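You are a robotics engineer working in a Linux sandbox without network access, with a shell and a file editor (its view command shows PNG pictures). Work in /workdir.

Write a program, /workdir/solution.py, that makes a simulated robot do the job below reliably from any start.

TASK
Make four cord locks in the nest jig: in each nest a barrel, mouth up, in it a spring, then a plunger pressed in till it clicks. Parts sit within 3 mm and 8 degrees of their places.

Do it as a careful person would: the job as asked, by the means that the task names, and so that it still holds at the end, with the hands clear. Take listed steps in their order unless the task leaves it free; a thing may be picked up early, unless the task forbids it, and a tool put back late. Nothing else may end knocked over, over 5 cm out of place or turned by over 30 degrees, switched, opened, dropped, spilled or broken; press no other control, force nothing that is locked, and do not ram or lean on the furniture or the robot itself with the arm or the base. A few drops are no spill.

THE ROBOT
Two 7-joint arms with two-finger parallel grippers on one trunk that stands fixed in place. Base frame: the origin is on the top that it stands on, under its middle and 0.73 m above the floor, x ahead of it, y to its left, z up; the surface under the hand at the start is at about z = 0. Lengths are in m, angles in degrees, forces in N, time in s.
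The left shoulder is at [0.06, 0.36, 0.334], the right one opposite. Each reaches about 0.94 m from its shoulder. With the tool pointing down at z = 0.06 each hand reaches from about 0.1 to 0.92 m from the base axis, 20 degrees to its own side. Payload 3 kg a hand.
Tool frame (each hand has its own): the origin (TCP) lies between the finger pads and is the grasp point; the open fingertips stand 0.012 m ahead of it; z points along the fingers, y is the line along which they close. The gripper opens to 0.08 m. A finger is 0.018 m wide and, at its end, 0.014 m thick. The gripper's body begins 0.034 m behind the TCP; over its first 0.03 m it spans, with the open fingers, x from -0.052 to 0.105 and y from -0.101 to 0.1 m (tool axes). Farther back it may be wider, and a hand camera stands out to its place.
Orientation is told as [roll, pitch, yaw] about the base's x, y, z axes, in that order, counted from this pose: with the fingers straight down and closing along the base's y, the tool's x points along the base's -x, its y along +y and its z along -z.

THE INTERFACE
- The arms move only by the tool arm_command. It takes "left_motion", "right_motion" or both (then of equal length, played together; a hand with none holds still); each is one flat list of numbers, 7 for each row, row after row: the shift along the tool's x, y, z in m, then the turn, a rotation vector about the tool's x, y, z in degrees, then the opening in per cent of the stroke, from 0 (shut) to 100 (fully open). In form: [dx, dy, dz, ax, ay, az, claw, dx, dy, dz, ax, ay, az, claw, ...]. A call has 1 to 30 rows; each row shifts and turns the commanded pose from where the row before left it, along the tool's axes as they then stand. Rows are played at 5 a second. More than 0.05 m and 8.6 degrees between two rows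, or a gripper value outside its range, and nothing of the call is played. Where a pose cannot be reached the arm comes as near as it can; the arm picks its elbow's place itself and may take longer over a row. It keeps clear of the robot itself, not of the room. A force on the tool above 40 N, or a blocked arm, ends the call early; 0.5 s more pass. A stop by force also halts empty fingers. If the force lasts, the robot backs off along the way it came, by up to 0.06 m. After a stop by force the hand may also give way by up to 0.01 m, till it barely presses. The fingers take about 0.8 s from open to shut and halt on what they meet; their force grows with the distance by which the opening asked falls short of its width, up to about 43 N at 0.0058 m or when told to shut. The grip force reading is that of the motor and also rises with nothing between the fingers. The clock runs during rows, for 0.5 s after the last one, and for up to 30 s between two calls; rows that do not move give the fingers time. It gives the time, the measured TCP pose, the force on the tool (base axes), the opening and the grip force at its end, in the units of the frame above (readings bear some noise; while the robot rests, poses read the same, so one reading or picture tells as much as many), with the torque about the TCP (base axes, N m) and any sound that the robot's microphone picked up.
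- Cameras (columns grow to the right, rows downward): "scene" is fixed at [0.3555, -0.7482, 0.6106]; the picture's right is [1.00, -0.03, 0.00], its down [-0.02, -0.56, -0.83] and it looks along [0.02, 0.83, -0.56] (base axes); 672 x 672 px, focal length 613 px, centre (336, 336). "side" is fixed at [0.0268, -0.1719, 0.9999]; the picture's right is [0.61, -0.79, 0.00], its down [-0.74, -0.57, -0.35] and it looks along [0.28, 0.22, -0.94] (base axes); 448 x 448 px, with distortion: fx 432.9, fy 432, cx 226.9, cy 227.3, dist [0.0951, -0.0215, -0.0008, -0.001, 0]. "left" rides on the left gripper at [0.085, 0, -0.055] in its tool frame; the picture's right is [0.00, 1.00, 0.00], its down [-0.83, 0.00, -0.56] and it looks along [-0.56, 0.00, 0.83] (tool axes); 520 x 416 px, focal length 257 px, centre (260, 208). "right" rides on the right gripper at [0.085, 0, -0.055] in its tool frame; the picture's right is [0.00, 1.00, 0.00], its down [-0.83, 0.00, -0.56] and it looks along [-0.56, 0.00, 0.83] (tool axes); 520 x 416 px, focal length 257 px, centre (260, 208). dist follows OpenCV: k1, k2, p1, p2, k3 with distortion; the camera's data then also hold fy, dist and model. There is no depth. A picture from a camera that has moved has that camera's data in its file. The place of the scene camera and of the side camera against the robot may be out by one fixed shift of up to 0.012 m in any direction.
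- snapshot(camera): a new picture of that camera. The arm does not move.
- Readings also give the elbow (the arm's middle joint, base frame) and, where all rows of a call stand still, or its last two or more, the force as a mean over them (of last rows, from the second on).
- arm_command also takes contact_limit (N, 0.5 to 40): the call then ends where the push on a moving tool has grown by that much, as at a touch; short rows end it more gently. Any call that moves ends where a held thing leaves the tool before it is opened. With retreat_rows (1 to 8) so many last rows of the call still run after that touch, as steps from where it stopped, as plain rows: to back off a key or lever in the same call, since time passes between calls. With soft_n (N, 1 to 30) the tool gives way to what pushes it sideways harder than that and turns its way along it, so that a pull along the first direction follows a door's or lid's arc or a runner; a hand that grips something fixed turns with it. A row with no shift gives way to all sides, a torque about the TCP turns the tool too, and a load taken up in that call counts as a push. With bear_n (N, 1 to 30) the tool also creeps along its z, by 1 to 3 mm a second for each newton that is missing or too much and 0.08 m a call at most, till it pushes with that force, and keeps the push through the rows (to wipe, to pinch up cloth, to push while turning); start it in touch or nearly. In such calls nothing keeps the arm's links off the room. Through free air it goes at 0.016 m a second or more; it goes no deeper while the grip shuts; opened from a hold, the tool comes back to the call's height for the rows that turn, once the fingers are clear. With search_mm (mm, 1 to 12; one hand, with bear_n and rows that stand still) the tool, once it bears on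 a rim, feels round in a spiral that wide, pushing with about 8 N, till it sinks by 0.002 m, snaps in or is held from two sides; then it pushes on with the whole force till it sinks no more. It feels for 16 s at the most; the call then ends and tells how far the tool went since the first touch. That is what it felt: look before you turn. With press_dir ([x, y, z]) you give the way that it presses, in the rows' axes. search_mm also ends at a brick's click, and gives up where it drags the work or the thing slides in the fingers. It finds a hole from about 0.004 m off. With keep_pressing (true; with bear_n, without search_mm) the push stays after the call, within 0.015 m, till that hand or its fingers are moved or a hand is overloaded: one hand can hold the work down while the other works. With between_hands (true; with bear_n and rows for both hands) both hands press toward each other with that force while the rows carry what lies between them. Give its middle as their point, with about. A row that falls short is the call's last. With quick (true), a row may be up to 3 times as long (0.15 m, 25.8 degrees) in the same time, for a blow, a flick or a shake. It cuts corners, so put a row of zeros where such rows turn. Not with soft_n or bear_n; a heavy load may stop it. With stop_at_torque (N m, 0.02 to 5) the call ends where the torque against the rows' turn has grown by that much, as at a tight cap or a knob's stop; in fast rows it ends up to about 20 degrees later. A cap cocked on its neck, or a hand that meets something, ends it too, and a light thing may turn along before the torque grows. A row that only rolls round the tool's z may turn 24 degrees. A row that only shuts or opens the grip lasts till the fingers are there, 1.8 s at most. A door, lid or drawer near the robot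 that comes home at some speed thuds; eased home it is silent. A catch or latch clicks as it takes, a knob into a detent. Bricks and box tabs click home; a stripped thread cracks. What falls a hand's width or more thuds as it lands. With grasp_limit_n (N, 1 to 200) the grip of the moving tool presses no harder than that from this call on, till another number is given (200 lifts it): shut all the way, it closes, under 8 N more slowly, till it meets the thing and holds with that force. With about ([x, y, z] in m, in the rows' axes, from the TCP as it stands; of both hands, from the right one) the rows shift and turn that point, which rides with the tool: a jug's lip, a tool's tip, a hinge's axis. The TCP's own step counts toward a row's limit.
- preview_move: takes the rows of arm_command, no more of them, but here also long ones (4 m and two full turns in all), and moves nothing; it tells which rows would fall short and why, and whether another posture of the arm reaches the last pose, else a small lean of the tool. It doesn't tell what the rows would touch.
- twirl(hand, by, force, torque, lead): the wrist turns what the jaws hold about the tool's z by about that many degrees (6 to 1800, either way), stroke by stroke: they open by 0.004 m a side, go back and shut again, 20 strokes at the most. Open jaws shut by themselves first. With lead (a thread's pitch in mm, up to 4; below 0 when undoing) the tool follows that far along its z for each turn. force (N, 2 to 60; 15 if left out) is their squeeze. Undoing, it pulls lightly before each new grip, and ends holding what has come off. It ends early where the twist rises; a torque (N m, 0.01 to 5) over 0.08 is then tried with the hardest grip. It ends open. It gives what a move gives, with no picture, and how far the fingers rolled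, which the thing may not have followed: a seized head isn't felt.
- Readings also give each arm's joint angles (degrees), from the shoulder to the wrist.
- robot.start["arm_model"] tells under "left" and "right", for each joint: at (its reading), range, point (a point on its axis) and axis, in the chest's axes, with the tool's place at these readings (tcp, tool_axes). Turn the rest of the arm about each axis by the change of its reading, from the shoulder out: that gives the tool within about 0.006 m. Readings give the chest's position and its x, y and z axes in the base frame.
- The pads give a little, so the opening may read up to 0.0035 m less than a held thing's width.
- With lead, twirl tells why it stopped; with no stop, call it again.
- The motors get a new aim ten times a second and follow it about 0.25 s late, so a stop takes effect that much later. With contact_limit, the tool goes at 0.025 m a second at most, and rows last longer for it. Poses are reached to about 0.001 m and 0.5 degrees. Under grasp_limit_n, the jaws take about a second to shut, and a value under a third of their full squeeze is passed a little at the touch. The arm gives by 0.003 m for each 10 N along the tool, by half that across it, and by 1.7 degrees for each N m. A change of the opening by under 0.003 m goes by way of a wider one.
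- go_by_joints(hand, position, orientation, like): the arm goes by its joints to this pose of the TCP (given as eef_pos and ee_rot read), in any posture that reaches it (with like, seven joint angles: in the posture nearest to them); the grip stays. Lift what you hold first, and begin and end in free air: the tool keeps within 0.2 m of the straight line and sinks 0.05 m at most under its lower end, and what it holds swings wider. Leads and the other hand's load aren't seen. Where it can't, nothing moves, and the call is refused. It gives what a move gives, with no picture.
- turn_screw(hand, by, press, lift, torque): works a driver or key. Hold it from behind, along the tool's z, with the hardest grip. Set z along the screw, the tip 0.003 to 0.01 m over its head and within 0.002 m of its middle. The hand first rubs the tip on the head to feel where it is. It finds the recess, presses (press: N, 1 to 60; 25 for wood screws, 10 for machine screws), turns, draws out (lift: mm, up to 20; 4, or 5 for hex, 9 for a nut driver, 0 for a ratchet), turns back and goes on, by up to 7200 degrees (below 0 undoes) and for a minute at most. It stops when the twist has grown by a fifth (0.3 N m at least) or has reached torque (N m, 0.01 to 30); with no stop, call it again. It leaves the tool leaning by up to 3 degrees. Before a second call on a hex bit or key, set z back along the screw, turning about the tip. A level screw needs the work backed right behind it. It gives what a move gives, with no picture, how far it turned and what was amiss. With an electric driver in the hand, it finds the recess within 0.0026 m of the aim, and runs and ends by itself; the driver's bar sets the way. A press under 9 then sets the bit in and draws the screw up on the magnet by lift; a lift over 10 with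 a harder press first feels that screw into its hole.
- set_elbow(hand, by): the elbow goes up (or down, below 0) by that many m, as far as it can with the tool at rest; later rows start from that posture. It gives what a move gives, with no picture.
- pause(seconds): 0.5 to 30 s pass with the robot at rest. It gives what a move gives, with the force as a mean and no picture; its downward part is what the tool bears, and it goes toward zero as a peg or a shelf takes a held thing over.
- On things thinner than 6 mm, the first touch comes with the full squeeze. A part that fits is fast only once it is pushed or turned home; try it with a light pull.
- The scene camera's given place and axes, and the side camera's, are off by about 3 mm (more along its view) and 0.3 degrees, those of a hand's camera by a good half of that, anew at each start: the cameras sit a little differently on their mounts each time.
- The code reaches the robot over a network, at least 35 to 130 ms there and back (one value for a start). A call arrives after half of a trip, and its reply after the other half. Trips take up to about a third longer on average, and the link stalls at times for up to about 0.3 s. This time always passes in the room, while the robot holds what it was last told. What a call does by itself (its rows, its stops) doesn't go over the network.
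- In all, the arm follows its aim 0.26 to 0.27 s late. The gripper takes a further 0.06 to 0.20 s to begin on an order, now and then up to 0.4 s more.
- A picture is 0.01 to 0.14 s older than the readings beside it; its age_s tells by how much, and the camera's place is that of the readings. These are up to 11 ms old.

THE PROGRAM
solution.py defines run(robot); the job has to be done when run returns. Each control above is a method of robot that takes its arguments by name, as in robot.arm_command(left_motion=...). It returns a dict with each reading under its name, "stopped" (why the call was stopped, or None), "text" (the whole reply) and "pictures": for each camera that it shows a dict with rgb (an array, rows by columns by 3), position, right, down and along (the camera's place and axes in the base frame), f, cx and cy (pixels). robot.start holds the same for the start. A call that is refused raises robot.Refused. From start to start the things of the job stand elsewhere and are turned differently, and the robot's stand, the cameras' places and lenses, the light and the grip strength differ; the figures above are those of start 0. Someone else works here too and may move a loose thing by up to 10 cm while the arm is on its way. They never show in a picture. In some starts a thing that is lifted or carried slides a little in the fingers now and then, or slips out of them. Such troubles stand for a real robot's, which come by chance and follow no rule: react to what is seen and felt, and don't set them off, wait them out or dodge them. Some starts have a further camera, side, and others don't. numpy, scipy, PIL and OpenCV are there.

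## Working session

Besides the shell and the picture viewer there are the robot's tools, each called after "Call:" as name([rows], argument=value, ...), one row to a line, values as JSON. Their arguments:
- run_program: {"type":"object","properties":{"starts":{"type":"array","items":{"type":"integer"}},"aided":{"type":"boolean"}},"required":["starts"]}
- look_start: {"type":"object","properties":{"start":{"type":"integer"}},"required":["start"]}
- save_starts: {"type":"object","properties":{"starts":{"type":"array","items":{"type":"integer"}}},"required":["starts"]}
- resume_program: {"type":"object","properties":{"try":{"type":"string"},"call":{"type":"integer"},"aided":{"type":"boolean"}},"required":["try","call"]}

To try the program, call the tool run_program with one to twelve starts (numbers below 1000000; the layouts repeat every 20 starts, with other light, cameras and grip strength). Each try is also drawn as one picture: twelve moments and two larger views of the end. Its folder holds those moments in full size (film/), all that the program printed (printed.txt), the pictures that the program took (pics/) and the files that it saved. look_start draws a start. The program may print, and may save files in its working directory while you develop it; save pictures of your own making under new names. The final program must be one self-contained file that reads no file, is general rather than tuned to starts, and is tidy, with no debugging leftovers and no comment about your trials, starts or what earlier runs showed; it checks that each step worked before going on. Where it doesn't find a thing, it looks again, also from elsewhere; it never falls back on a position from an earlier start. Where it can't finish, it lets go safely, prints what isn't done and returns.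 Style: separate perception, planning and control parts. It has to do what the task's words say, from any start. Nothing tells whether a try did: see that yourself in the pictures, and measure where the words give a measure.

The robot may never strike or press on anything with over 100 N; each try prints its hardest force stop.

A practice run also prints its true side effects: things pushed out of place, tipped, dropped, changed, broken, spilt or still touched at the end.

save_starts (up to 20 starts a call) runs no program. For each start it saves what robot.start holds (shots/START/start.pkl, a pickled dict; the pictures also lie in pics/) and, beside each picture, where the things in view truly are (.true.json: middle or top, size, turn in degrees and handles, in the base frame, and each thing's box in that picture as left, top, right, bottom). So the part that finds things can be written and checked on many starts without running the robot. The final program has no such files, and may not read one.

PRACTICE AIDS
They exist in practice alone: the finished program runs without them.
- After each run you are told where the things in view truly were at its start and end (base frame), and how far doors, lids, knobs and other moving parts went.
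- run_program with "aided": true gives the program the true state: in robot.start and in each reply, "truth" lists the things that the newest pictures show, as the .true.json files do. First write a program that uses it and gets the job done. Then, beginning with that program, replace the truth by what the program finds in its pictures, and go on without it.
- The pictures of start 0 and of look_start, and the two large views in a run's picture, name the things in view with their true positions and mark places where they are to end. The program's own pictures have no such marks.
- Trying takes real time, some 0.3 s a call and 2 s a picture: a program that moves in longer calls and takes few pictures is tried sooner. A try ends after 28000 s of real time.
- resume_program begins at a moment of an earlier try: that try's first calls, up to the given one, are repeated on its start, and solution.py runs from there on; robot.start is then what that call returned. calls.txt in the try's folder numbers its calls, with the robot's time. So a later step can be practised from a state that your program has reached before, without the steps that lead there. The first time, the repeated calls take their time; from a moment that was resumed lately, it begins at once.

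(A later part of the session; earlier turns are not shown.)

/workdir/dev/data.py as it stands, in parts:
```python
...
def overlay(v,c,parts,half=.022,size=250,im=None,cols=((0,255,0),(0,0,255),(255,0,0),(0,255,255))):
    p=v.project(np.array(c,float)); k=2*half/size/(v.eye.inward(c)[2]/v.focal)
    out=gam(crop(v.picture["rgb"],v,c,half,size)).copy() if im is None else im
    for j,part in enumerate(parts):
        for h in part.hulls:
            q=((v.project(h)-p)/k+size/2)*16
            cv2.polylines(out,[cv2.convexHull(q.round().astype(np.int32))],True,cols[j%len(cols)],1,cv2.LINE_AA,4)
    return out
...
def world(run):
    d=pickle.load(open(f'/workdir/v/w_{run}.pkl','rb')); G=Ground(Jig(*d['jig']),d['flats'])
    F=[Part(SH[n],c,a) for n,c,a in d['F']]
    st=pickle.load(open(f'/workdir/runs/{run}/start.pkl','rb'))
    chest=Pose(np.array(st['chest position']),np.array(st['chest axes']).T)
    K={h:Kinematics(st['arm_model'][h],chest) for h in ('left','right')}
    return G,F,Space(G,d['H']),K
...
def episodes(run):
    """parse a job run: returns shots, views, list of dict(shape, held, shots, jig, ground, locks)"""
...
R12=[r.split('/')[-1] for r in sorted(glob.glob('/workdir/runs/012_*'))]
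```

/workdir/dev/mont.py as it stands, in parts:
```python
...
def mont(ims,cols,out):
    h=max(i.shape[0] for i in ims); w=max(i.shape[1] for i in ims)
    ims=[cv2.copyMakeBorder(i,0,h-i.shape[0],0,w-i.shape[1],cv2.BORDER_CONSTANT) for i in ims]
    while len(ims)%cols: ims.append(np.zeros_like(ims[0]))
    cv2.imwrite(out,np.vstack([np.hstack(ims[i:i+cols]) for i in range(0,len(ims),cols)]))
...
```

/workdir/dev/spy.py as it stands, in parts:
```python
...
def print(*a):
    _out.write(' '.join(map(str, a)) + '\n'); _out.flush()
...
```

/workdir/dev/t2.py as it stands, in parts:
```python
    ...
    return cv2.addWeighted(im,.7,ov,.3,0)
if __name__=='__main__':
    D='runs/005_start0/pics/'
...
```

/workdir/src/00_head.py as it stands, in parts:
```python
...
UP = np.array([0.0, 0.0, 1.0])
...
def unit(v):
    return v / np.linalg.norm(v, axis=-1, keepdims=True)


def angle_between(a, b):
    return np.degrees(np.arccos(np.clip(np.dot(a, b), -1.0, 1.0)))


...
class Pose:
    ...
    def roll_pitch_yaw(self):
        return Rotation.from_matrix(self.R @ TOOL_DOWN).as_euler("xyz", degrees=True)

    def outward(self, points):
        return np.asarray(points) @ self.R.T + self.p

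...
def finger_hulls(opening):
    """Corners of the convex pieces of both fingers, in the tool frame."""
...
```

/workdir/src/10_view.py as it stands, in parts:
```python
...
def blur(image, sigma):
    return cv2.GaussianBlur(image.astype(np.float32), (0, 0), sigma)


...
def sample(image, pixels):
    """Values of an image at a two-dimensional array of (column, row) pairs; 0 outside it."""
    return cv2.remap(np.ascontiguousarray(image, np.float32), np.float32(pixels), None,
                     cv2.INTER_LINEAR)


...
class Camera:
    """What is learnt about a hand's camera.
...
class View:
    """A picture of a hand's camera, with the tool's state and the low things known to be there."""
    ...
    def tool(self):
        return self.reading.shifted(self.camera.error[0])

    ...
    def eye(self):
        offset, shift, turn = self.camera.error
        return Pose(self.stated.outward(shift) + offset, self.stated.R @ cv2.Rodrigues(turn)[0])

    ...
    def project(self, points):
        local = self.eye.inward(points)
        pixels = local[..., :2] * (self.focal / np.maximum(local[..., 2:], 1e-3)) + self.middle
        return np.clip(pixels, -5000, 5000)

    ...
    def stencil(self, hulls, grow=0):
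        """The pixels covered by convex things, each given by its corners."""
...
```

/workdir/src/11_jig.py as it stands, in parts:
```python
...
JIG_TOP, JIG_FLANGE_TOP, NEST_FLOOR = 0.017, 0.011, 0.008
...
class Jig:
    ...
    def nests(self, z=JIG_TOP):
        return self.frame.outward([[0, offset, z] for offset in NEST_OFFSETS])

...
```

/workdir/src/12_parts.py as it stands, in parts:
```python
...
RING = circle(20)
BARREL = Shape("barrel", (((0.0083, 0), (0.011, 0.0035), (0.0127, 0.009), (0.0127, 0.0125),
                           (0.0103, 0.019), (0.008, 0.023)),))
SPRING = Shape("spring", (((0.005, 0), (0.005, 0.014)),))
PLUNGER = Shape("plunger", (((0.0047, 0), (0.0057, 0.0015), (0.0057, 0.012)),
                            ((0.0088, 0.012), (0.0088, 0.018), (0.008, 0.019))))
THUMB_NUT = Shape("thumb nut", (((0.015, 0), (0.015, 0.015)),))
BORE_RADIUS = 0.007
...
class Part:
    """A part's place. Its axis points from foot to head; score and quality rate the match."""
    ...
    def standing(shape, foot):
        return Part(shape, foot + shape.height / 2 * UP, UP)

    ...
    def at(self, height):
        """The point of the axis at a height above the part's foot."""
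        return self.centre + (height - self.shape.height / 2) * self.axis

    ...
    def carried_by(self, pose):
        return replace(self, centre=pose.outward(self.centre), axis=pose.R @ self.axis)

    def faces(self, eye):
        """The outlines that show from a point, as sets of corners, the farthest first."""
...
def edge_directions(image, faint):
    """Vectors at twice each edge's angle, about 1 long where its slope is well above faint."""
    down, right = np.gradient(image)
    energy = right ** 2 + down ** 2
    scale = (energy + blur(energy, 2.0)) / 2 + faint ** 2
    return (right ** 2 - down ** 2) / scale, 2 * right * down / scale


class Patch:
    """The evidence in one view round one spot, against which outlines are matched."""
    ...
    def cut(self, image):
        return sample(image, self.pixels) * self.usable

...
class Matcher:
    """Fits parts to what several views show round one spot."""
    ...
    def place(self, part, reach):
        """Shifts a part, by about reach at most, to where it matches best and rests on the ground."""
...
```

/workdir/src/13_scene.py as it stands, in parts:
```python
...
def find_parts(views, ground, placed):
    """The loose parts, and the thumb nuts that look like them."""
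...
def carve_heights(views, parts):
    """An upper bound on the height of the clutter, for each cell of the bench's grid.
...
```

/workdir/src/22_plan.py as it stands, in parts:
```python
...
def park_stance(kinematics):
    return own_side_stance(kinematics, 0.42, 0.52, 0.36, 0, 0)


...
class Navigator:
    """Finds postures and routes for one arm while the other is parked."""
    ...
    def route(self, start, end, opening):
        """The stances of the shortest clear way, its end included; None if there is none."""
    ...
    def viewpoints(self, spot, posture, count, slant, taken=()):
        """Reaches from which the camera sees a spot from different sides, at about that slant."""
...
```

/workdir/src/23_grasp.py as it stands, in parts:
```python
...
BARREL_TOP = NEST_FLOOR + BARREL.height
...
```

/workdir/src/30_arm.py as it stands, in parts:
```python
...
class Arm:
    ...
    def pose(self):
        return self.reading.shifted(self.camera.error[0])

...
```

View /workdir/v/a.png

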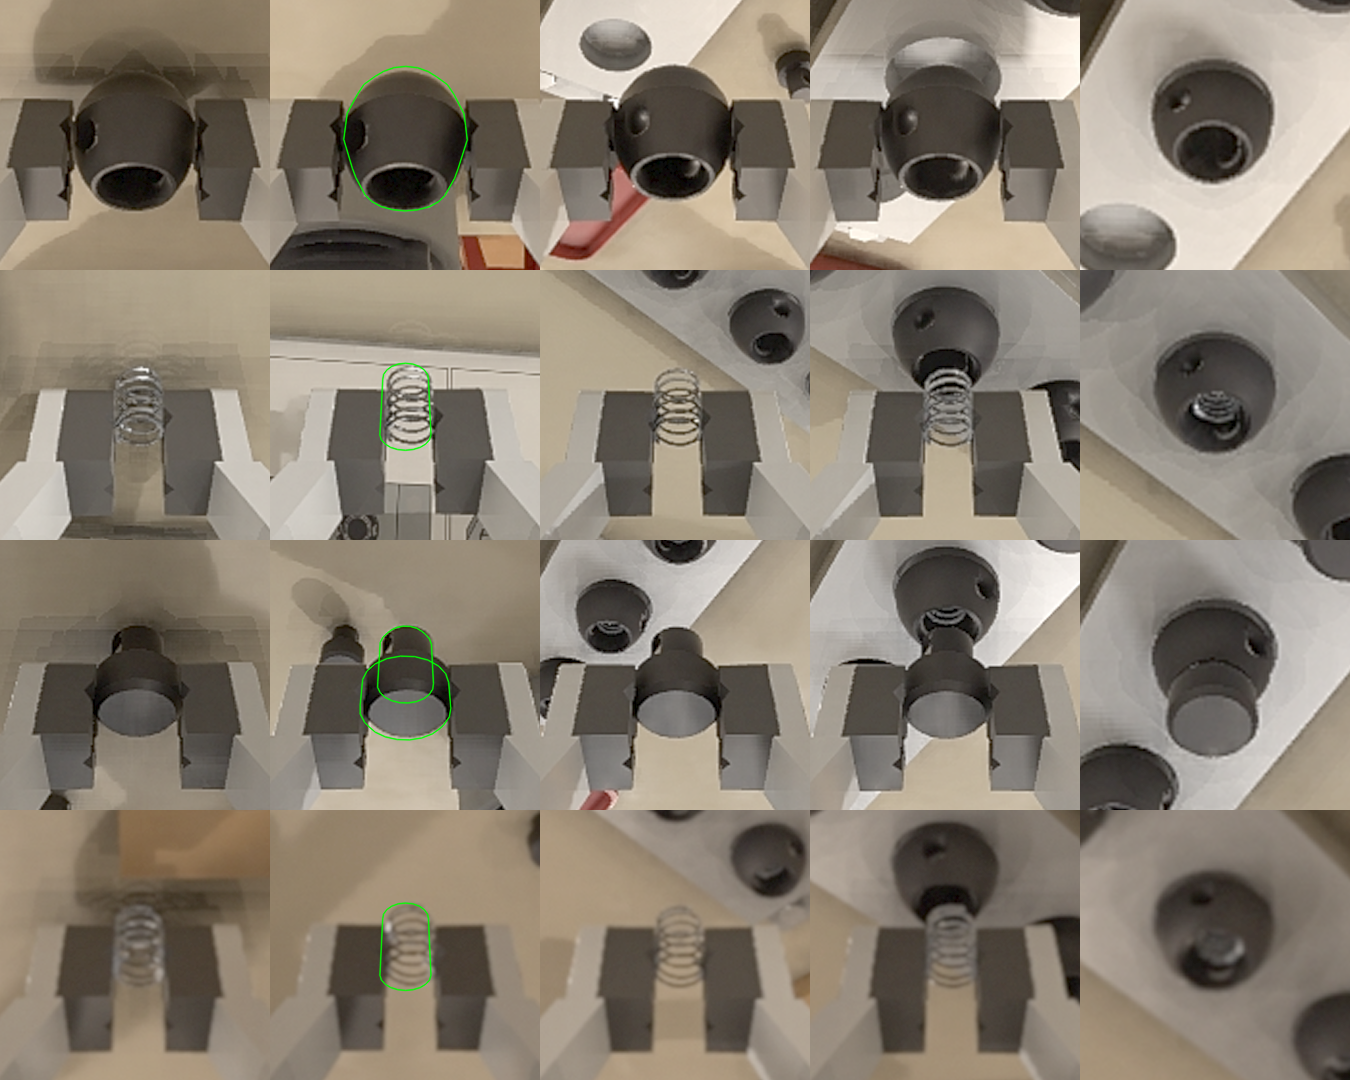

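```bash
cd /workdir/dev && cat > t28.py <<'E'
from data import *
def slide_between(before, after, held):
    part=held.carried_by(before.tool)
    mask=before.stencil(part.hulls,grow=2)&~before.stencil([before.tool.outward(h) for h in finger_hulls(before.opening)],grow=1)
    rows,cols=ndimage.find_objects(np.uint8(mask))[0]; m=20
    wide=slice(rows.start-m,rows.stop+m),slice(cols.start-1,cols.stop+2-1)
    E=[np.dstack(edge_directions(blur(np.log(v.grey+10),0.7),0.02)) for v in (before,after)]
    t=(E[0]*mask[...,None])[rows,cols]
    sc=cv2.matchTemplate(E[1][wide],t,cv2.TM_CCORR).max(1)/(t**2).sum()
    k=sc.argmax(); far=np.abs(np.arange(len(sc))-k)>2
    return k-m, sc[m], sc[k], sc[far].max()
if __name__=='__main__':
  res={}
  for run in R12:
    S,V,eps=episodes(run)
    for e in eps:
        if len(e['shots'])<4: continue
        r=[slide_between(V[e['shots'][0]],V[k],e['held']) for k in e['shots'][1:]]
        res.setdefault(e['held'].shape.name,[]).append(r)
        if any(abs(x[0])>1 for x in r): print(run,e['held'].shape.name,e['shots'],np.round(r,2).tolist())
  for n,r in res.items():
    r=np.array(r); print(n,len(r),'min best',r[:,:,2].min(0),'min zero',np.sort(r[:,:,1],0)[:3].T.tolist(),'max ratio',(r[:,:,3]/r[:,:,2]).max(0))
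E
python t28.py
cat > t29.py <<'E'
from data import *
ims=[]
for run in R12:
    S,V,eps=episodes(run); row=[]
    for e in [e for e in eps if e['held'].shape is SPRING and e['after']][:3]:
        p=e['held'].carried_by(V[e['shots'][-1]].tool); c=np.r_[p.centre[:2],BARREL_TOP]
        for k in (e['shots'][2],e['after']): row.append(overlay(V[k],c,[],half=.013,size=110))
    row+= [row[0]*0]*(6-len(row))
    # steep views
    for want in (1,2,3):
        got=0
        for k,s in enumerate(S):
            if V[k] is None or s['G'] is None: continue
            for n,l in zip(s['G'].jig.nests(BARREL_TOP),s['locks']):
                d=V[k].eye.p-n
                if l==want and got<2 and np.linalg.norm(d)<.19 and angle_between(unit(d),UP)<18 and sample(V[k].clear,V[k].project((n+.012*RING)[None])).min()>.9:
                    row.append(overlay(V[k],n,[],half=.013,size=110)); got+=1
        row+=[row[0]*0]*(2-got)
    ims+=row
mont(ims,12,'/workdir/v/a.png')
E
python t29.py
```

```text
012_start102 spring [77, 78, 79, 80] [[-5.0, 0.3, 0.37, 0.3], [-5.0, 0.36, 0.39, 0.36], [-5.0, 0.33, 0.34, 0.33]]
012_start103 spring [69, 70, 71, 72] [[2.0, 0.27, 0.34, 0.28], [-6.0, 0.25, 0.28, 0.28], [0.0, 0.33, 0.33, 0.31]]
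012_start105 barrel [45, 46, 47, 48] [[0.0, 0.75, 0.75, 0.4], [-5.0, 0.15, 0.5, 0.33], [-5.0, 0.14, 0.51, 0.3]]
012_start105 spring [69, 70, 71, 72] [[0.0, 0.24, 0.24, 0.19], [-5.0, 0.2, 0.25, 0.22], [0.0, 0.38, 0.38, 0.38]]
012_start106 spring [61, 62, 63, 64] [[0.0, 0.34, 0.34, 0.28], [2.0, 0.3, 0.3, 0.3], [0.0, 0.36, 0.36, 0.36]]
012_start107 spring [116, 117, 118, 119] [[0.0, 0.46, 0.46, 0.37], [3.0, 0.28, 0.29, 0.28], [0.0, 0.38, 0.38, 0.34]]
012_start108 spring [69, 70, 71, 72] [[0.0, 0.32, 0.32, 0.25], [-6.0, 0.28, 0.28, 0.28], [0.0, 0.29, 0.29, 0.28]]
012_start108 spring [77, 78, 79, 80] [[0.0, 0.69, 0.69, 0.34], [5.0, 0.34, 0.36, 0.36], [-1.0, 0.41, 0.43, 0.39]]
012_start111 spring [85, 86, 87, 88] [[3.0, 0.14, 0.24, 0.22], [-2.0, 0.16, 0.35, 0.23], [-2.0, 0.28, 0.45, 0.33]]
012_start118 spring [61, 62, 63, 64] [[0.0, 0.32, 0.32, 0.23], [0.0, 0.36, 0.36, 0.23], [-3.0, 0.25, 0.28, 0.26]]
barrel 40 min best [0.5082 0.5011 0.4818] min zero [[0.5081799030303955, 0.6481261253356934, 0.6663898825645447], [0.15023908019065857, 0.5011346340179443, 0.5012853145599365], [0.14168259501457214, 0.4817650020122528, 0.5022616386413574]] max ratio [0.658  0.6974 0.7189]
spring 35 min best [0.2386 0.1928 0.2806] min zero [[0.13699059188365936, 0.24012261629104614, 0.25911983847618103], [0.16476063430309296, 0.19283521175384521, 0.202789306640625], [0.25313636660575867, 0.2815251648426056, 0.28171029686927795]] max ratio [0.9307 0.9961 0.9988]
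plunger 18 min best [0.7258 0.5997 0.4998] min zero [[0.7258155941963196, 0.7436071634292603, 0.758521318435669], [0.5996627807617188, 0.6031843423843384, 0.6180951595306396], [0.49976345896720886, 0.5594676733016968, 0.5677930116653442]] max ratio [0.4696 0.4748 0.4988]
```

View /workdir/v/a.png

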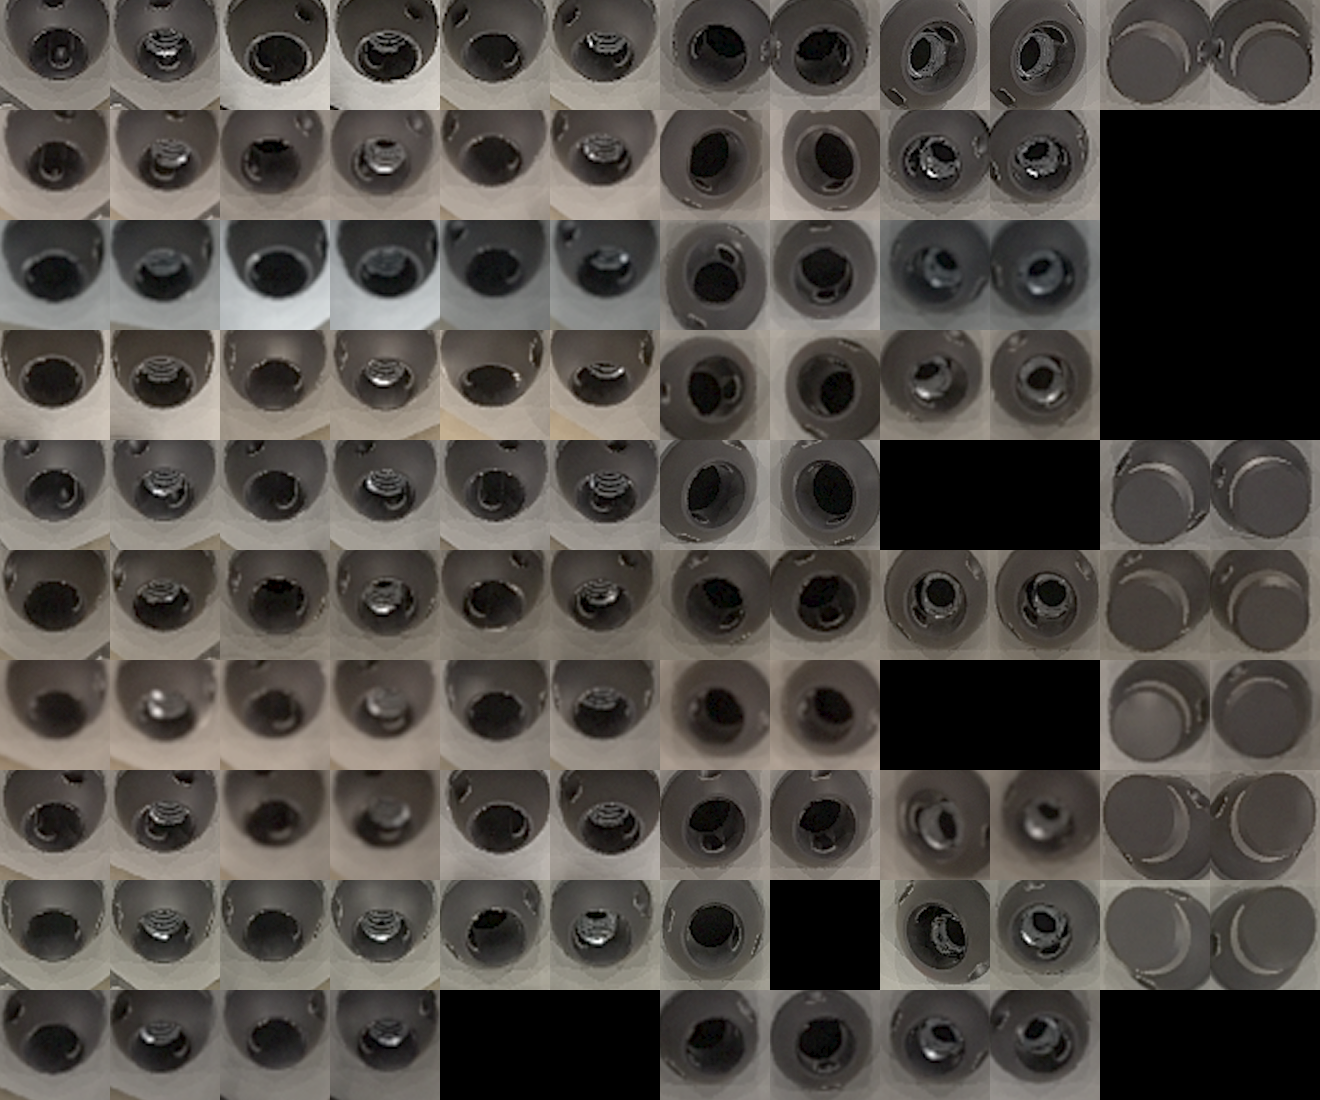

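```bash
cd /workdir/dev && cat > t30.py <<'E'
from data import *
def busy(v):
    g=np.log(blur(v.picture['rgb'],0.5)+10)
    d=np.abs(g-cv2.GaussianBlur(g,(1,9),2.0)).mean(2)
    return d
def sag(views,held):
    shifts=np.arange(-.008,.0081,.0005)
    pts=np.array([[r*np.cos(a),r*np.sin(a),z] for z in np.linspace(-.007,.007,15) for r,a in ((.0045,k*np.pi/6) for k in range(12))])
    v=views[-1]; part=held.carried_by(v.tool)
    free=~v.stencil([v.tool.outward(h) for h in finger_hulls(v.opening)],grow=3)
    E=np.min([blur(busy(x),1.2) for x in views],0)
    m0=v.stencil(part.hulls)&free
    lev=np.median(E[m0])
    ev=np.clip(E/lev/0.55-1,-1,0.6)*free
    sc=[ev[v.stencil(replace(part,centre=part.centre-s*UP).hulls)].sum() for s in shifts]
    return shifts[np.argmax(sc)]*1000,lev,E
def bore(v,n):
    b=Part.standing(BARREL,np.r_[n[:2],NEST_FLOOR]); s=Part.standing(SPRING,np.r_[n[:2],.0105])
    mouth=v.stencil([b.at(BARREL.height)+0.8*BORE_RADIUS*RING]); g=v.grey
    body=np.median(g[v.stencil(b.hulls)&~v.stencil([b.at(BARREL.height)+BORE_RADIUS*RING],1)])
    m=mouth&v.stencil(s.hulls)
    return g[m].mean()/body, np.percentile(g[mouth],10)/body, m.sum()
F={1:[],2:[],3:[]}; ims=[]
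for run in R12:
    S,V,eps=episodes(run); out=[]
    for e in eps:
        if len(e['shots'])<4 or e['held'].shape is not SPRING: continue
        s,lev,E=sag([V[k] for k in e['shots'][2:]],e['held']); s1=sag([V[e['shots'][2]]],e['held'])[0]; out.append((s,s1,lev*100))
    print(run,np.round(out,1).tolist())
    for k,s in enumerate(S):
        if V[k] is None or s['G'] is None or any(k in e['shots'] or k==e['after'] for e in eps): continue
        for n,l in zip(s['G'].jig.nests(BARREL_TOP),s['locks']):
            d=V[k].eye.p-n; a=angle_between(unit(d),UP)
            if l and np.linalg.norm(d)<.22 and a<45 and sample(V[k].unobstructed,V[k].project((n+.014*RING)[None])).min()>.9:
                F[l].append((*bore(V[k],n),a))
for l,f in F.items():
    f=np.array(f)
    for lo,hi in ((0,20),(20,33),(33,45)):
        g=f[(f[:,3]>=lo)&(f[:,3]<hi)]; print(l,lo,hi,len(g),'mean',np.percentile(g[:,0],[0,2,50,98,100]).round(2),'p10',np.percentile(g[:,1],[0,2,50,98,100]).round(2))
E
python t30.py
```

```text
012_start100 [[1.0, 0.5, 15.5], [0.5, 0.0, 30.2], [0.0, 0.0, 30.6], [0.5, 0.0, 19.5]]
012_start102 [[0.0, -0.5, 13.8], [0.5, 1.0, 11.9], [1.0, 0.5, 17.9]]
012_start103 [[0.0, -1.0, 8.3], [-0.5, -0.5, 11.1], [-0.5, 0.0, 9.5]]
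012_start105 [[0.5, 0.5, 21.6], [0.0, 0.0, 14.3], [-0.5, -0.5, 18.9]]
012_start106 [[0.0, 0.0, 16.7], [-1.0, -0.5, 17.1], [-0.5, 0.0, 22.3], [-0.5, -0.5, 15.1]]
012_start107 [[0.0, 0.0, 14.6], [1.0, 1.0, 12.1], [0.5, -0.5, 15.1], [0.5, -0.5, 18.3]]
012_start108 [[-1.0, 0.0, 7.3], [-0.5, 0.0, 7.2], [1.0, 0.5, 10.7], [-2.0, -2.5, 9.9]]
012_start111 [[-0.5, -2.5, 15.7], [-0.5, -1.0, 5.8], [0.5, 0.5, 28.6], [4.0, 4.0, 9.3]]
012_start117 [[-0.5, -0.5, 12.0], [-1.0, -0.5, 12.8], [-1.0, -1.0, 14.3], [2.0, 1.5, 18.3]]
012_start118 [[0.5, 0.0, 10.6], [0.5, 0.5, 10.5]]
1 0 20 98 mean [0.09 0.1  0.16 0.22 0.28] p10 [0.02 0.03 0.04 0.07 0.08]
1 20 33 104 mean [0.12 0.14 0.2  0.26 0.26] p10 [0.03 0.04 0.12 0.19 0.19]
1 33 45 32 mean [0.17 0.18 0.23 0.27 0.27] p10 [0.12 0.12 0.16 0.21 0.21]
2 0 20 316 mean [0.43 0.54 0.94 1.29 1.61] p10 [0.04 0.06 0.12 0.28 0.34]
2 20 33 219 mean [0.47 0.56 1.14 1.56 1.67] p10 [0.04 0.07 0.21 0.37 0.48]
2 33 45 20 mean [0.81 0.81 1.04 1.45 1.47] p10 [0.13 0.13 0.17 0.2  0.2 ]
3 0 20 118 mean [0.97 0.99 1.19 1.66 1.97] p10 [0.93 0.95 1.07 1.5  1.69]
3 20 33 93 mean [1.08 1.09 1.28 1.66 1.76] p10 [0.89 0.9  1.04 1.24 1.27]
3 33 45 4 mean [1.03 1.03 1.05 1.52 1.55] p10 [0.8  0.8  0.81 1.02 1.03]
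```

```bash
cd /workdir/dev && cat > t27.py <<'E'
from data import *
ims=[]
for run,idx in (('012_start108',[3]),('012_start111',[2,3]),('012_start117',[3])):
    S,V,eps=episodes(run); eps=[e for e in eps if e['held'].shape is SPRING and len(e['shots'])==4]
    for i in idx:
        e=eps[i]; print(e['shots'],e['after'],e['held'].centre,e['held'].axis)
        for k in e['shots']:
            p=e['held'].carried_by(V[k].tool)
            ims.append(overlay(V[k],p.centre,[p] if k==e['shots'][1] else [],half=.02,size=220))
        ims.append(overlay(V[e['after']],np.r_[p.centre[:2],.025],[],half=.02,size=220))
mont(ims,5,'/workdir/v/a.png')
E
python t27.py
```

```text
[85, 86, 87, 88] 89 [-0.0001  0.      0.0121] [-0.0017  0.0017 -1.    ]
[77, 78, 79, 80] 81 [ 0.0002 -0.      0.0122] [-0.0017  0.     -1.    ]
[85, 86, 87, 88] 89 [-0.0002 -0.      0.0119] [ 0.  0. -1.]
[95, 96, 97, 98] 99 [-0.0022  0.      0.0114] [-0.2605 -0.     -0.9655]
```

View /workdir/v/a.png

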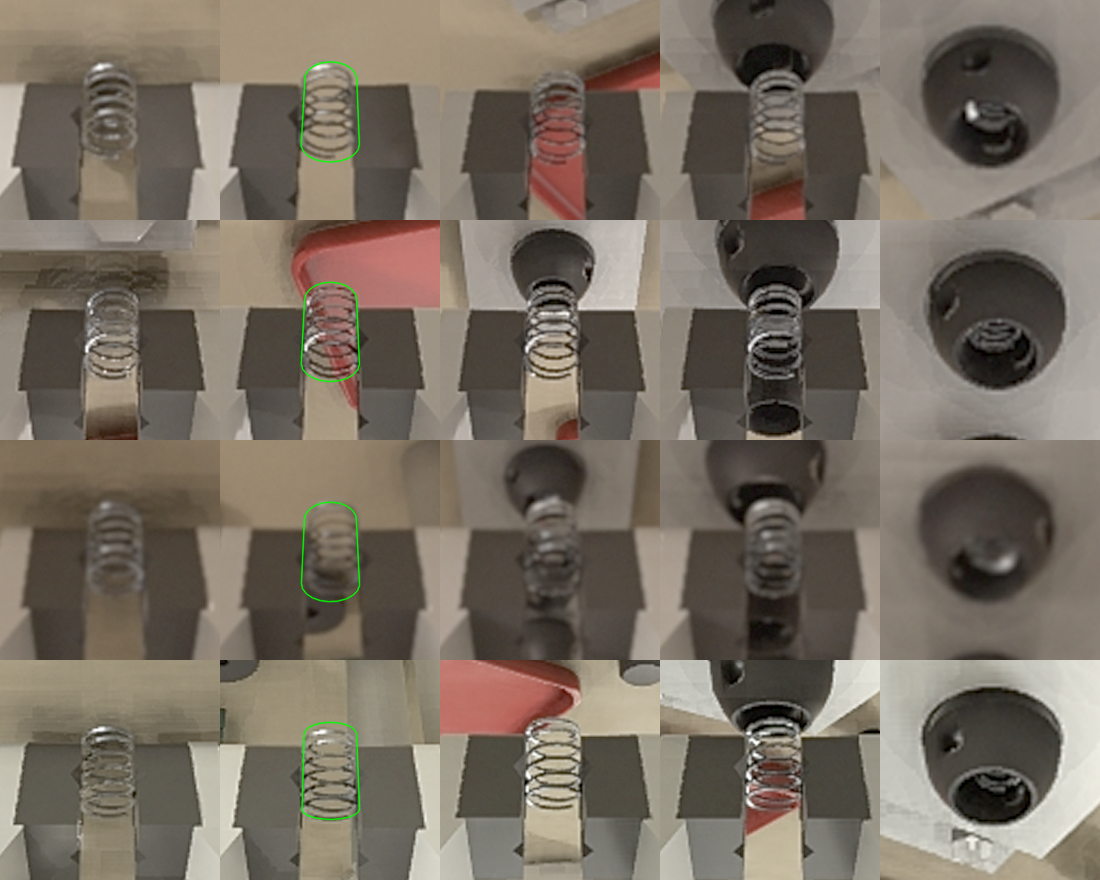

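```bash
cd /workdir/dev && cat > t31.py <<'E'
from data import *
def sag(views, held):
    view=views[-1]; part=held.carried_by(view.tool)
    patches=[Patch(v,v.tool.outward(held.centre),v.clear) for v in views]; patch=patches[-1]
    covers=list(patch.covers(part.faces(patch.eye.p),part.centre)); outline=np.max(covers,0)
    if held.shape is SPRING:
        bar=np.ones((7,1))
        L=[np.log(sample(p.view.grey,p.pixels)+30) for p in patches]
        lines=np.min([blur(cv2.morphologyEx(g,cv2.MORPH_CLOSE,bar)-cv2.morphologyEx(g,cv2.MORPH_OPEN,bar),1.2) for g in L],0)
        inside=patch.cut(view.stencil(part.hulls))>0
        terms=[(np.clip(lines/np.median(lines[inside])/0.5-1,-1,0.7)*patch.usable,outline)]
    else:
        drawing = np.zeros_like(outline)
        for shade, cover in zip((1, 2, -1, 1), covers):
            drawing += cover * (shade - drawing)
        terms=zip(np.mean([p.edges for p in patches],0),edge_directions(drawing,.3))
    sc=sum(cv2.filter2D(np.float32(e),-1,t,borderType=cv2.BORDER_CONSTANT) for e,t in terms)
    drops=np.arange(-.008,.0081,.00025)
    s=sample(sc,view.project(part.centre-drops[None,:,None]*UP)-patch.corner)[0]
    return drops[s.argmax()]*1000
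for run in R12:
    S,V,eps=episodes(run); out={}
    for e in eps:
        if len(e['shots'])<4: continue
        out.setdefault(e['held'].shape.name[0],[]).append((sag([V[k] for k in e['shots'][2:]],e['held']),sag([V[e['shots'][2]]],e['held'])))
    print(run[-3:],{k:np.round(v,1).tolist() for k,v in out.items()})
E
python t31.py
```

```text
Traceback (most recent call last):
  File "/workdir/dev/t31.py", line 25, in <module>
    out.setdefault(e['held'].shape.name[0],[]).append((sag([V[k] for k in e['shots'][2:]],e['held']),sag([V[e['shots'][2]]],e['held'])))
                                                       ~~~^^^^^^^^^^^^^^^^^^^^^^^^^^^^^^^^^^^^^^^^^^
  File "/workdir/dev/t31.py", line 16, in sag
    terms=zip(np.mean([p.edges for p in patches],0),edge_directions(drawing,.3))
              ~~~~~~~^^^^^^^^^^^^^^^^^^^^^^^^^^^^^^
ValueError: setting an array element with a sequence. The requested array has an inhomogeneous shape after 2 dimensions. The detected shape was (2, 2) + inhomogeneous part.
```

```bash
cd /workdir/dev && sed -i 's/patches=\[Patch(v,v.tool.outward(held.centre),v.clear) for v in views\]/patches=[Patch(replace(view,picture={**view.picture,"rgb":v.picture["rgb"]}),part.centre,view.clear) for v in views]/; s/np.round(v,1).tolist() for/" ".join("%.1f|%.1f"%x for x in v) for/' t31.py && python t31.py
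```

```text
100 {'b': '-0.5|0.0 -0.2|0.0 -0.2|0.3 -0.5|0.0', 's': '0.5|0.0 0.5|0.3 0.5|0.3 0.3|0.0', 'p': '0.0|-0.5 0.8|0.8'}
102 {'b': '0.3|0.3 0.8|0.8 0.3|0.8 0.8|0.8', 's': '0.0|-0.2 0.8|1.0 1.3|0.3'}
103 {'b': '0.0|0.0 -0.5|0.3 0.0|-0.2 1.5|1.8', 's': '0.8|-0.7 -0.5|-0.5 0.0|0.0'}
105 {'b': '-0.5|0.0 0.3|-0.2 2.8|2.8 -0.5|0.3', 's': '0.0|0.0 0.0|-0.2 -0.7|-1.0'}
106 {'b': '-0.2|0.0 0.0|-0.2 -0.7|-0.5 -0.5|-0.2', 's': '0.0|0.0 -0.5|-0.5 -0.7|-0.2 -0.7|-1.0', 'p': '0.3|0.0 -0.2|-0.2 0.3|0.0 0.5|-0.5'}
107 {'b': '-1.5|-1.2 -0.5|-0.5 -0.5|-0.2 -0.2|-0.5', 's': '0.0|0.0 0.0|0.3 0.3|1.0 -0.2|-0.7', 'p': '0.5|-0.7 -1.2|-1.0 -0.5|-0.7'}
108 {'b': '0.8|1.0 0.0|-0.2 0.0|0.0 -1.2|-1.0', 's': '-0.7|0.0 0.0|0.0 0.8|-0.7 -2.2|-2.5', 'p': '-0.2|-0.7 0.8|0.3 0.8|0.5 0.3|1.0'}
111 {'b': '-0.7|1.5 -0.5|0.3 -0.5|-0.5 0.5|0.3', 's': '-0.5|-1.5 0.0|-1.0 0.0|0.3 1.0|1.0', 'p': '-0.5|-1.5 0.5|0.3 1.0|-1.5'}
117 {'p': '-0.5|-0.2 0.0|0.3', 'b': '0.5|0.3 0.5|-0.2 -1.0|-0.5 0.0|1.0', 's': '-0.5|-0.5 -1.0|-0.2 -1.0|-1.5 1.8|1.5'}
118 {'b': '-0.5|-0.5 -0.5|-0.2 0.5|0.3 7.8|8.0', 's': '1.0|0.8 0.5|0.8'}
```

```bash
cd /workdir/dev && cat > mk2.py <<'E'
from data import *
for run in ['012_start%d'%s for s in (103,106,107,108)][int(sys.argv[1])::2]:
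    S,V,eps=episodes(run); G=S[26]['G']; cams={S[k]['side']:V[k].camera for k in range(26,len(S)) if V[k] and S[k]['G'] is G}
    l=[l for l in open(f'/workdir/runs/{run}/out.txt') if l.startswith('JIG')][0]
    j,c,f=ast.literal_eval(l[4:]); cams={h:Camera(np.array(e),np.array(b),g) for h,(e,b,g) in zip(('right','left'),c)}
    V=[View(s['pic'],cams[s['side']],s['tool'],s['width'],G.hulls) for s in S[:26]]
    F=find_parts(V,G,[]); H=carve_heights(V,F)
    pickle.dump(dict(jig=(G.jig.x,G.jig.y,G.jig.yaw),flats=G.flats,H=H,F=[(f.shape.name,f.centre,f.axis) for f in F]),open(f'/workdir/v/w_{run}.pkl','wb'))
E
python mk2.py 0 & python mk2.py 1; wait
cat > t32.py <<'E'
from data import *
W=[f.split('/w_')[1][:-4] for f in sorted(glob.glob('/workdir/v/w_*.pkl'))]
for run in W[int(sys.argv[1])::2]:
    G,F,sp,K=world(run); out=[]
    for p in F:
        if p.shape is THUMB_NUT or abs(p.centre[1])>.44: continue
        for h,o in (('left','right'),('right','left')):
            nav=Navigator(K[h],K[o],sp,F); here=park_stance(K[h])
            R=nav.viewpoints(p.centre,here.posture,2,34)
            for r in [r.hover for r in R]+[park_stance(K[h])]:
                t=time.time(); w=nav.route(here,r,0.033)
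                if w is None: print(run,h,p.shape.name,p.centre.round(3),'from',here.pose.p.round(3),here.pose.roll_pitch_yaw().round(),'to',r.pose.p.round(3),r.pose.roll_pitch_yaw().round(),np.degrees(r.posture).round(),round(time.time()-t,1),flush=True)
                else: here=r; out.append(len(w))
    print(run,np.bincount(out),flush=True)
E
timeout 560 python t32.py 0 > ../v/o0.txt & timeout 560 python t32.py 1 > ../v/o1.txt; wait; cat ../v/o0.txt ../v/o1.txt | cut -c1-220
```

```text
008_start100 [ 0 36 33  3]
008_start104 left barrel [0.086 0.046 0.012] from [0.153 0.022 0.112] [  0. -20. 160.] to [0.074 0.046 0.222] [ 0. 20.  0.] [ 78. -30.   1. 166.  26.  51.  61.] 1.5
008_start104 left spring [ 0.266 -0.358  0.007] from [ 0.289 -0.358  0.092] [ 0. 20.  0.] to [0.42 0.52 0.36] [0. 0. 0.] [-24. -28.   0. 143.   0.  65. -24.] 0.2
008_start104 left spring [ 0.15  -0.278  0.007] from [ 0.154 -0.252  0.092] [   0.  -20. -100.] to [ 0.285 -0.229  0.161] [   0.  -20. -160.] [  63.   27.    2.  107.   25.   50. -112.] 0.3
008_start104 [ 0 25 33  7]
008_start109 right plunger [ 0.113 -0.122  0.01 ] from [ 0.117 -0.099  0.092] [ 0. 20. 80.] to [ 0.117 -0.096  0.092] [   0.  -20. -100.] [  78.   -4.    0.  166.   -1.   38. -181.] 2.1
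008_start109 [ 0 33 31  5  1]
008_start113 [ 0 32 32  6]
008_start117 left plunger [ 0.491 -0.325  0.01 ] from [ 0.465 -0.325  0.092] [  0. -20.   0.] to [ 0.468 -0.325  0.092] [  0.  20. 180.] [  64.   59.   -3.   65.  -20.   48. -105.] 0.7
008_start117 left spring [ 0.334 -0.428  0.007] from [0.42 0.52 0.36] [0. 0. 0.] to [ 0.33  -0.404  0.092] [ -0.  20. 100.] [  61.   58.   13.   73.  -12.   31. -185.] 0.6
008_start117 [ 0 31 29 10]
012_start103 [ 0 34 33  5]
012_start107 [ 0 36 24  9  3]
008_start102 [ 0 24 41  7]
008_start105 [ 0 43 27  2]
008_start111 [ 0 38 29  5]
008_start114 right spring [0.087 0.05  0.007] from [0.158 0.05  0.108] [  0. -20. 180.] to [ 0.129 -0.022  0.201] [  0.   0. 120.] [ 79. -23.   0. 164.   0.  38. -41.] 1.1
008_start114 [ 0 23 40  6  1]
008_start118 left barrel [ 0.085 -0.006  0.012] from [ 0.152 -0.03   0.112] [  0. -20. 160.] to [0.11  0.015 0.131] [   0.    0. -140.] [ 82.  -9.  -0. 166.  -0.  23. -58.] 1.1
008_start118 left plunger [ 0.205 -0.346  0.01 ] from [0.42 0.52 0.36] [0. 0. 0.] to [ 0.276 -0.346  0.11 ] [  0. -20. 180.] [  67.   55.    2.   67.   18.   67. -120.] 1.1
008_start118 [ 0 36 28  5  1]
012_start106 right plunger [ 0.122 -0.013  0.01 ] from [ 0.124 -0.013  0.092] [  0.   0. 180.] to [ 0.121 -0.014  0.17 ] [ 0.  0. 20.] [ 80. -16.  -0. 164.  -0.  32.  60.] 0.7
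012_start106 [ 0 33 31  6  1]
012_start108 [ 0 38 30  3]
```

```bash
cd /workdir && python - <<'E'
import glob,re,collections
Q=collections.defaultdict(list); Fq=collections.defaultdict(list)
for f in glob.glob('runs/012_*/out.txt'):
    for l in open(f):
        if l.startswith('identify'):
            n=l.split()[1]; r=l[l.index(']')+1:].split(); Q[n].append((float(r[1]),f[14:17],l[9:90].strip()))
        if l.startswith('found'):
            Fq[l.split()[1]].append(float(l.split()[-1]))
for n,q in Q.items(): print(n,len(q),*sorted(q)[:4],sep='\n  ')
import numpy as np
for n,q in Fq.items(): print(n,np.histogram(q,np.arange(0.2,2.2,.1))[0])
E
cd dev; cat > t33.py <<'E'
from data import *
def feats(v,n):
    b=Part.standing(BARREL,np.r_[n[:2],NEST_FLOOR]); s=Part.standing(SPRING,np.r_[n[:2],.0105]); p=Part.standing(PLUNGER,np.r_[n[:2],.024])
    g=v.grey; top=b.at(BARREL.height)
    body=g[v.stencil([b.centre+.9*(b.points-b.centre)])&~v.stencil([top+BORE_RADIUS*RING],1)]
    steel=np.percentile(sample(g,v.project((np.r_[n[:2],JIG_TOP]+.02*RING)[None])),70)
    m=Matcher([v],p.centre); pt=m.patches[0]; pt.__dict__['plastic']=0*pt.usable
    return np.percentile(body,75)/steel, m.place(p,.001).quality
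F={0:[],1:[],2:[],3:[]}
for run in R12[::2]:
    S,V,eps=episodes(run)
    for k,s in enumerate(S):
        if V[k] is None or s['G'] is None or any(k in e['shots'] or k==e['after'] for e in eps): continue
        for n,l in zip(s['G'].jig.nests(BARREL_TOP),s['locks']):
            d=V[k].eye.p-n; a=angle_between(unit(d),UP)
            if np.linalg.norm(d)<.22 and a<45 and sample(V[k].unobstructed,V[k].project((n+.02*RING)[None])).min()>.9:
                F[l].append((*feats(V[k],n),a))
        V[k]=None
for l,f in F.items():
    f=np.array(f)
    for lo,hi in ((0,20),(20,33),(33,45)):
        g=f[(f[:,2]>=lo)&(f[:,2]<hi)]
        if len(g): print(l,lo,hi,len(g),'body',np.percentile(g[:,0],[0,2,50,98,100]).round(2),'cap',np.percentile(g[:,1],[0,2,50,98,100]).round(2))
E
python t33.py
```

```text
barrel
  42
  (1.62, '118', 'barrel [ 0.0847 -0.006   0.0115] 0 1.62 free 0 1.0 [1.   0.85 0.78 0.73 0.73 0.8')
  (1.69, '108', 'barrel [ 0.349  -0.1083  0.0116] 0 1.69 free 6 1.02 [1.   0.75 0.67 0.66 0.72 0.7')
  (1.71, '107', 'barrel [ 0.3601 -0.0457  0.0115] 0 1.71 free 3 1.03 [1.   0.8  0.71 0.72 0.72 0.7')
  (1.73, '111', 'barrel [0.2144 0.0053 0.0115] 0 1.73 free 6 1.02 [1.   0.77 0.73 0.69 0.67 0.75 0')
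spring
  40
  (0.42, '105', 'spring [ 0.1935 -0.2122  0.007 ] 0 0.42 free 3 1.01 [1.   0.29 0.08 0.12 0.25]')
  (0.46, '102', 'spring [0.1883 0.0416 0.007 ] 0 0.46 free 4 1.05 [1.   0.32 0.1  0.   0.26]')
  (0.48, '105', 'spring [ 0.1933 -0.2126  0.007 ] 0 0.48 free 0 1.0 [1.   0.33 0.15 0.22 0.33]')
  (0.51, '105', 'spring [ 0.1936 -0.2124  0.007 ] 0 0.51 free 3 1.0 [1.   0.35 0.19 0.27 0.38]')
plunger
  23
  (0.58, '117', 'plunger [ 0.3092 -0.0314  0.0175] 0 0.58 free 26 1.55 [ 1.01  1.01  0.76  0.68  0')
  (0.77, '117', 'plunger [ 0.3086 -0.0315  0.0232] 180 0.77 free 23 1.53 [ 0.99  1.    0.69  0.8')
  (1.63, '108', 'plunger [ 0.2412 -0.0022  0.0095] 0 1.63 free 6 1.06 [ 1.    0.77  0.66  0.49  0.')
  (1.66, '106', 'plunger [ 0.4109 -0.2917  0.0095] 0 1.66 free 0 1.0 [ 1.    0.74  0.59  0.51  0.3')
thumb [ 0  0  0  0  0  0  0 11 15 38 20  0  0  0  0  0  0  0  0]
barrel [ 0  0  0  0  0  0  0  0  0  0  0  2  1  7  6 11  4  6  7]
plunger [ 0  0  0  4  5  8  4  4  1  9 28 30 19 22 20  3  0  1  4]
spring [ 0  3  4 19 26 27  1  0  0  0  0  0  0  0  0  0  0  0  0]
0 0 20 12 body [0.48 0.48 0.56 0.61 0.62] cap [-0.01  0.    0.11  0.55  0.55]
0 20 33 16 body [0.52 0.52 0.59 0.64 0.65] cap [-0.08 -0.08  0.01  0.16  0.18]
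0 33 45 13 body [0.25 0.26 0.57 0.61 0.61] cap [0.08 0.08 0.16 0.19 0.19]
1 0 20 30 body [0.22 0.22 0.28 0.34 0.35] cap [0.28 0.32 0.54 0.71 0.71]
1 20 33 32 body [0.17 0.17 0.25 0.36 0.37] cap [0.14 0.14 0.21 0.4  0.41]
1 33 45 15 body [0.14 0.15 0.27 0.36 0.36] cap [-0.01  0.    0.09  0.13  0.13]
2 0 20 130 body [0.2  0.21 0.3  0.36 0.36] cap [0.31 0.33 0.45 0.69 0.73]
2 20 33 83 body [0.16 0.17 0.28 0.35 0.36] cap [0.   0.04 0.23 0.38 0.4 ]
2 33 45 3 body [0.2  0.2  0.27 0.31 0.31] cap [0.03 0.03 0.07 0.11 0.11]
3 0 20 44 body [0.25 0.25 0.32 0.38 0.38] cap [0.73 0.76 0.85 0.98 1.  ]
3 20 33 40 body [0.17 0.21 0.33 0.39 0.39] cap [0.67 0.7  0.79 0.95 0.96]
3 33 45 3 body [0.35 0.35 0.35 0.36 0.36] cap [0.58 0.58 0.62 0.64 0.64]
```

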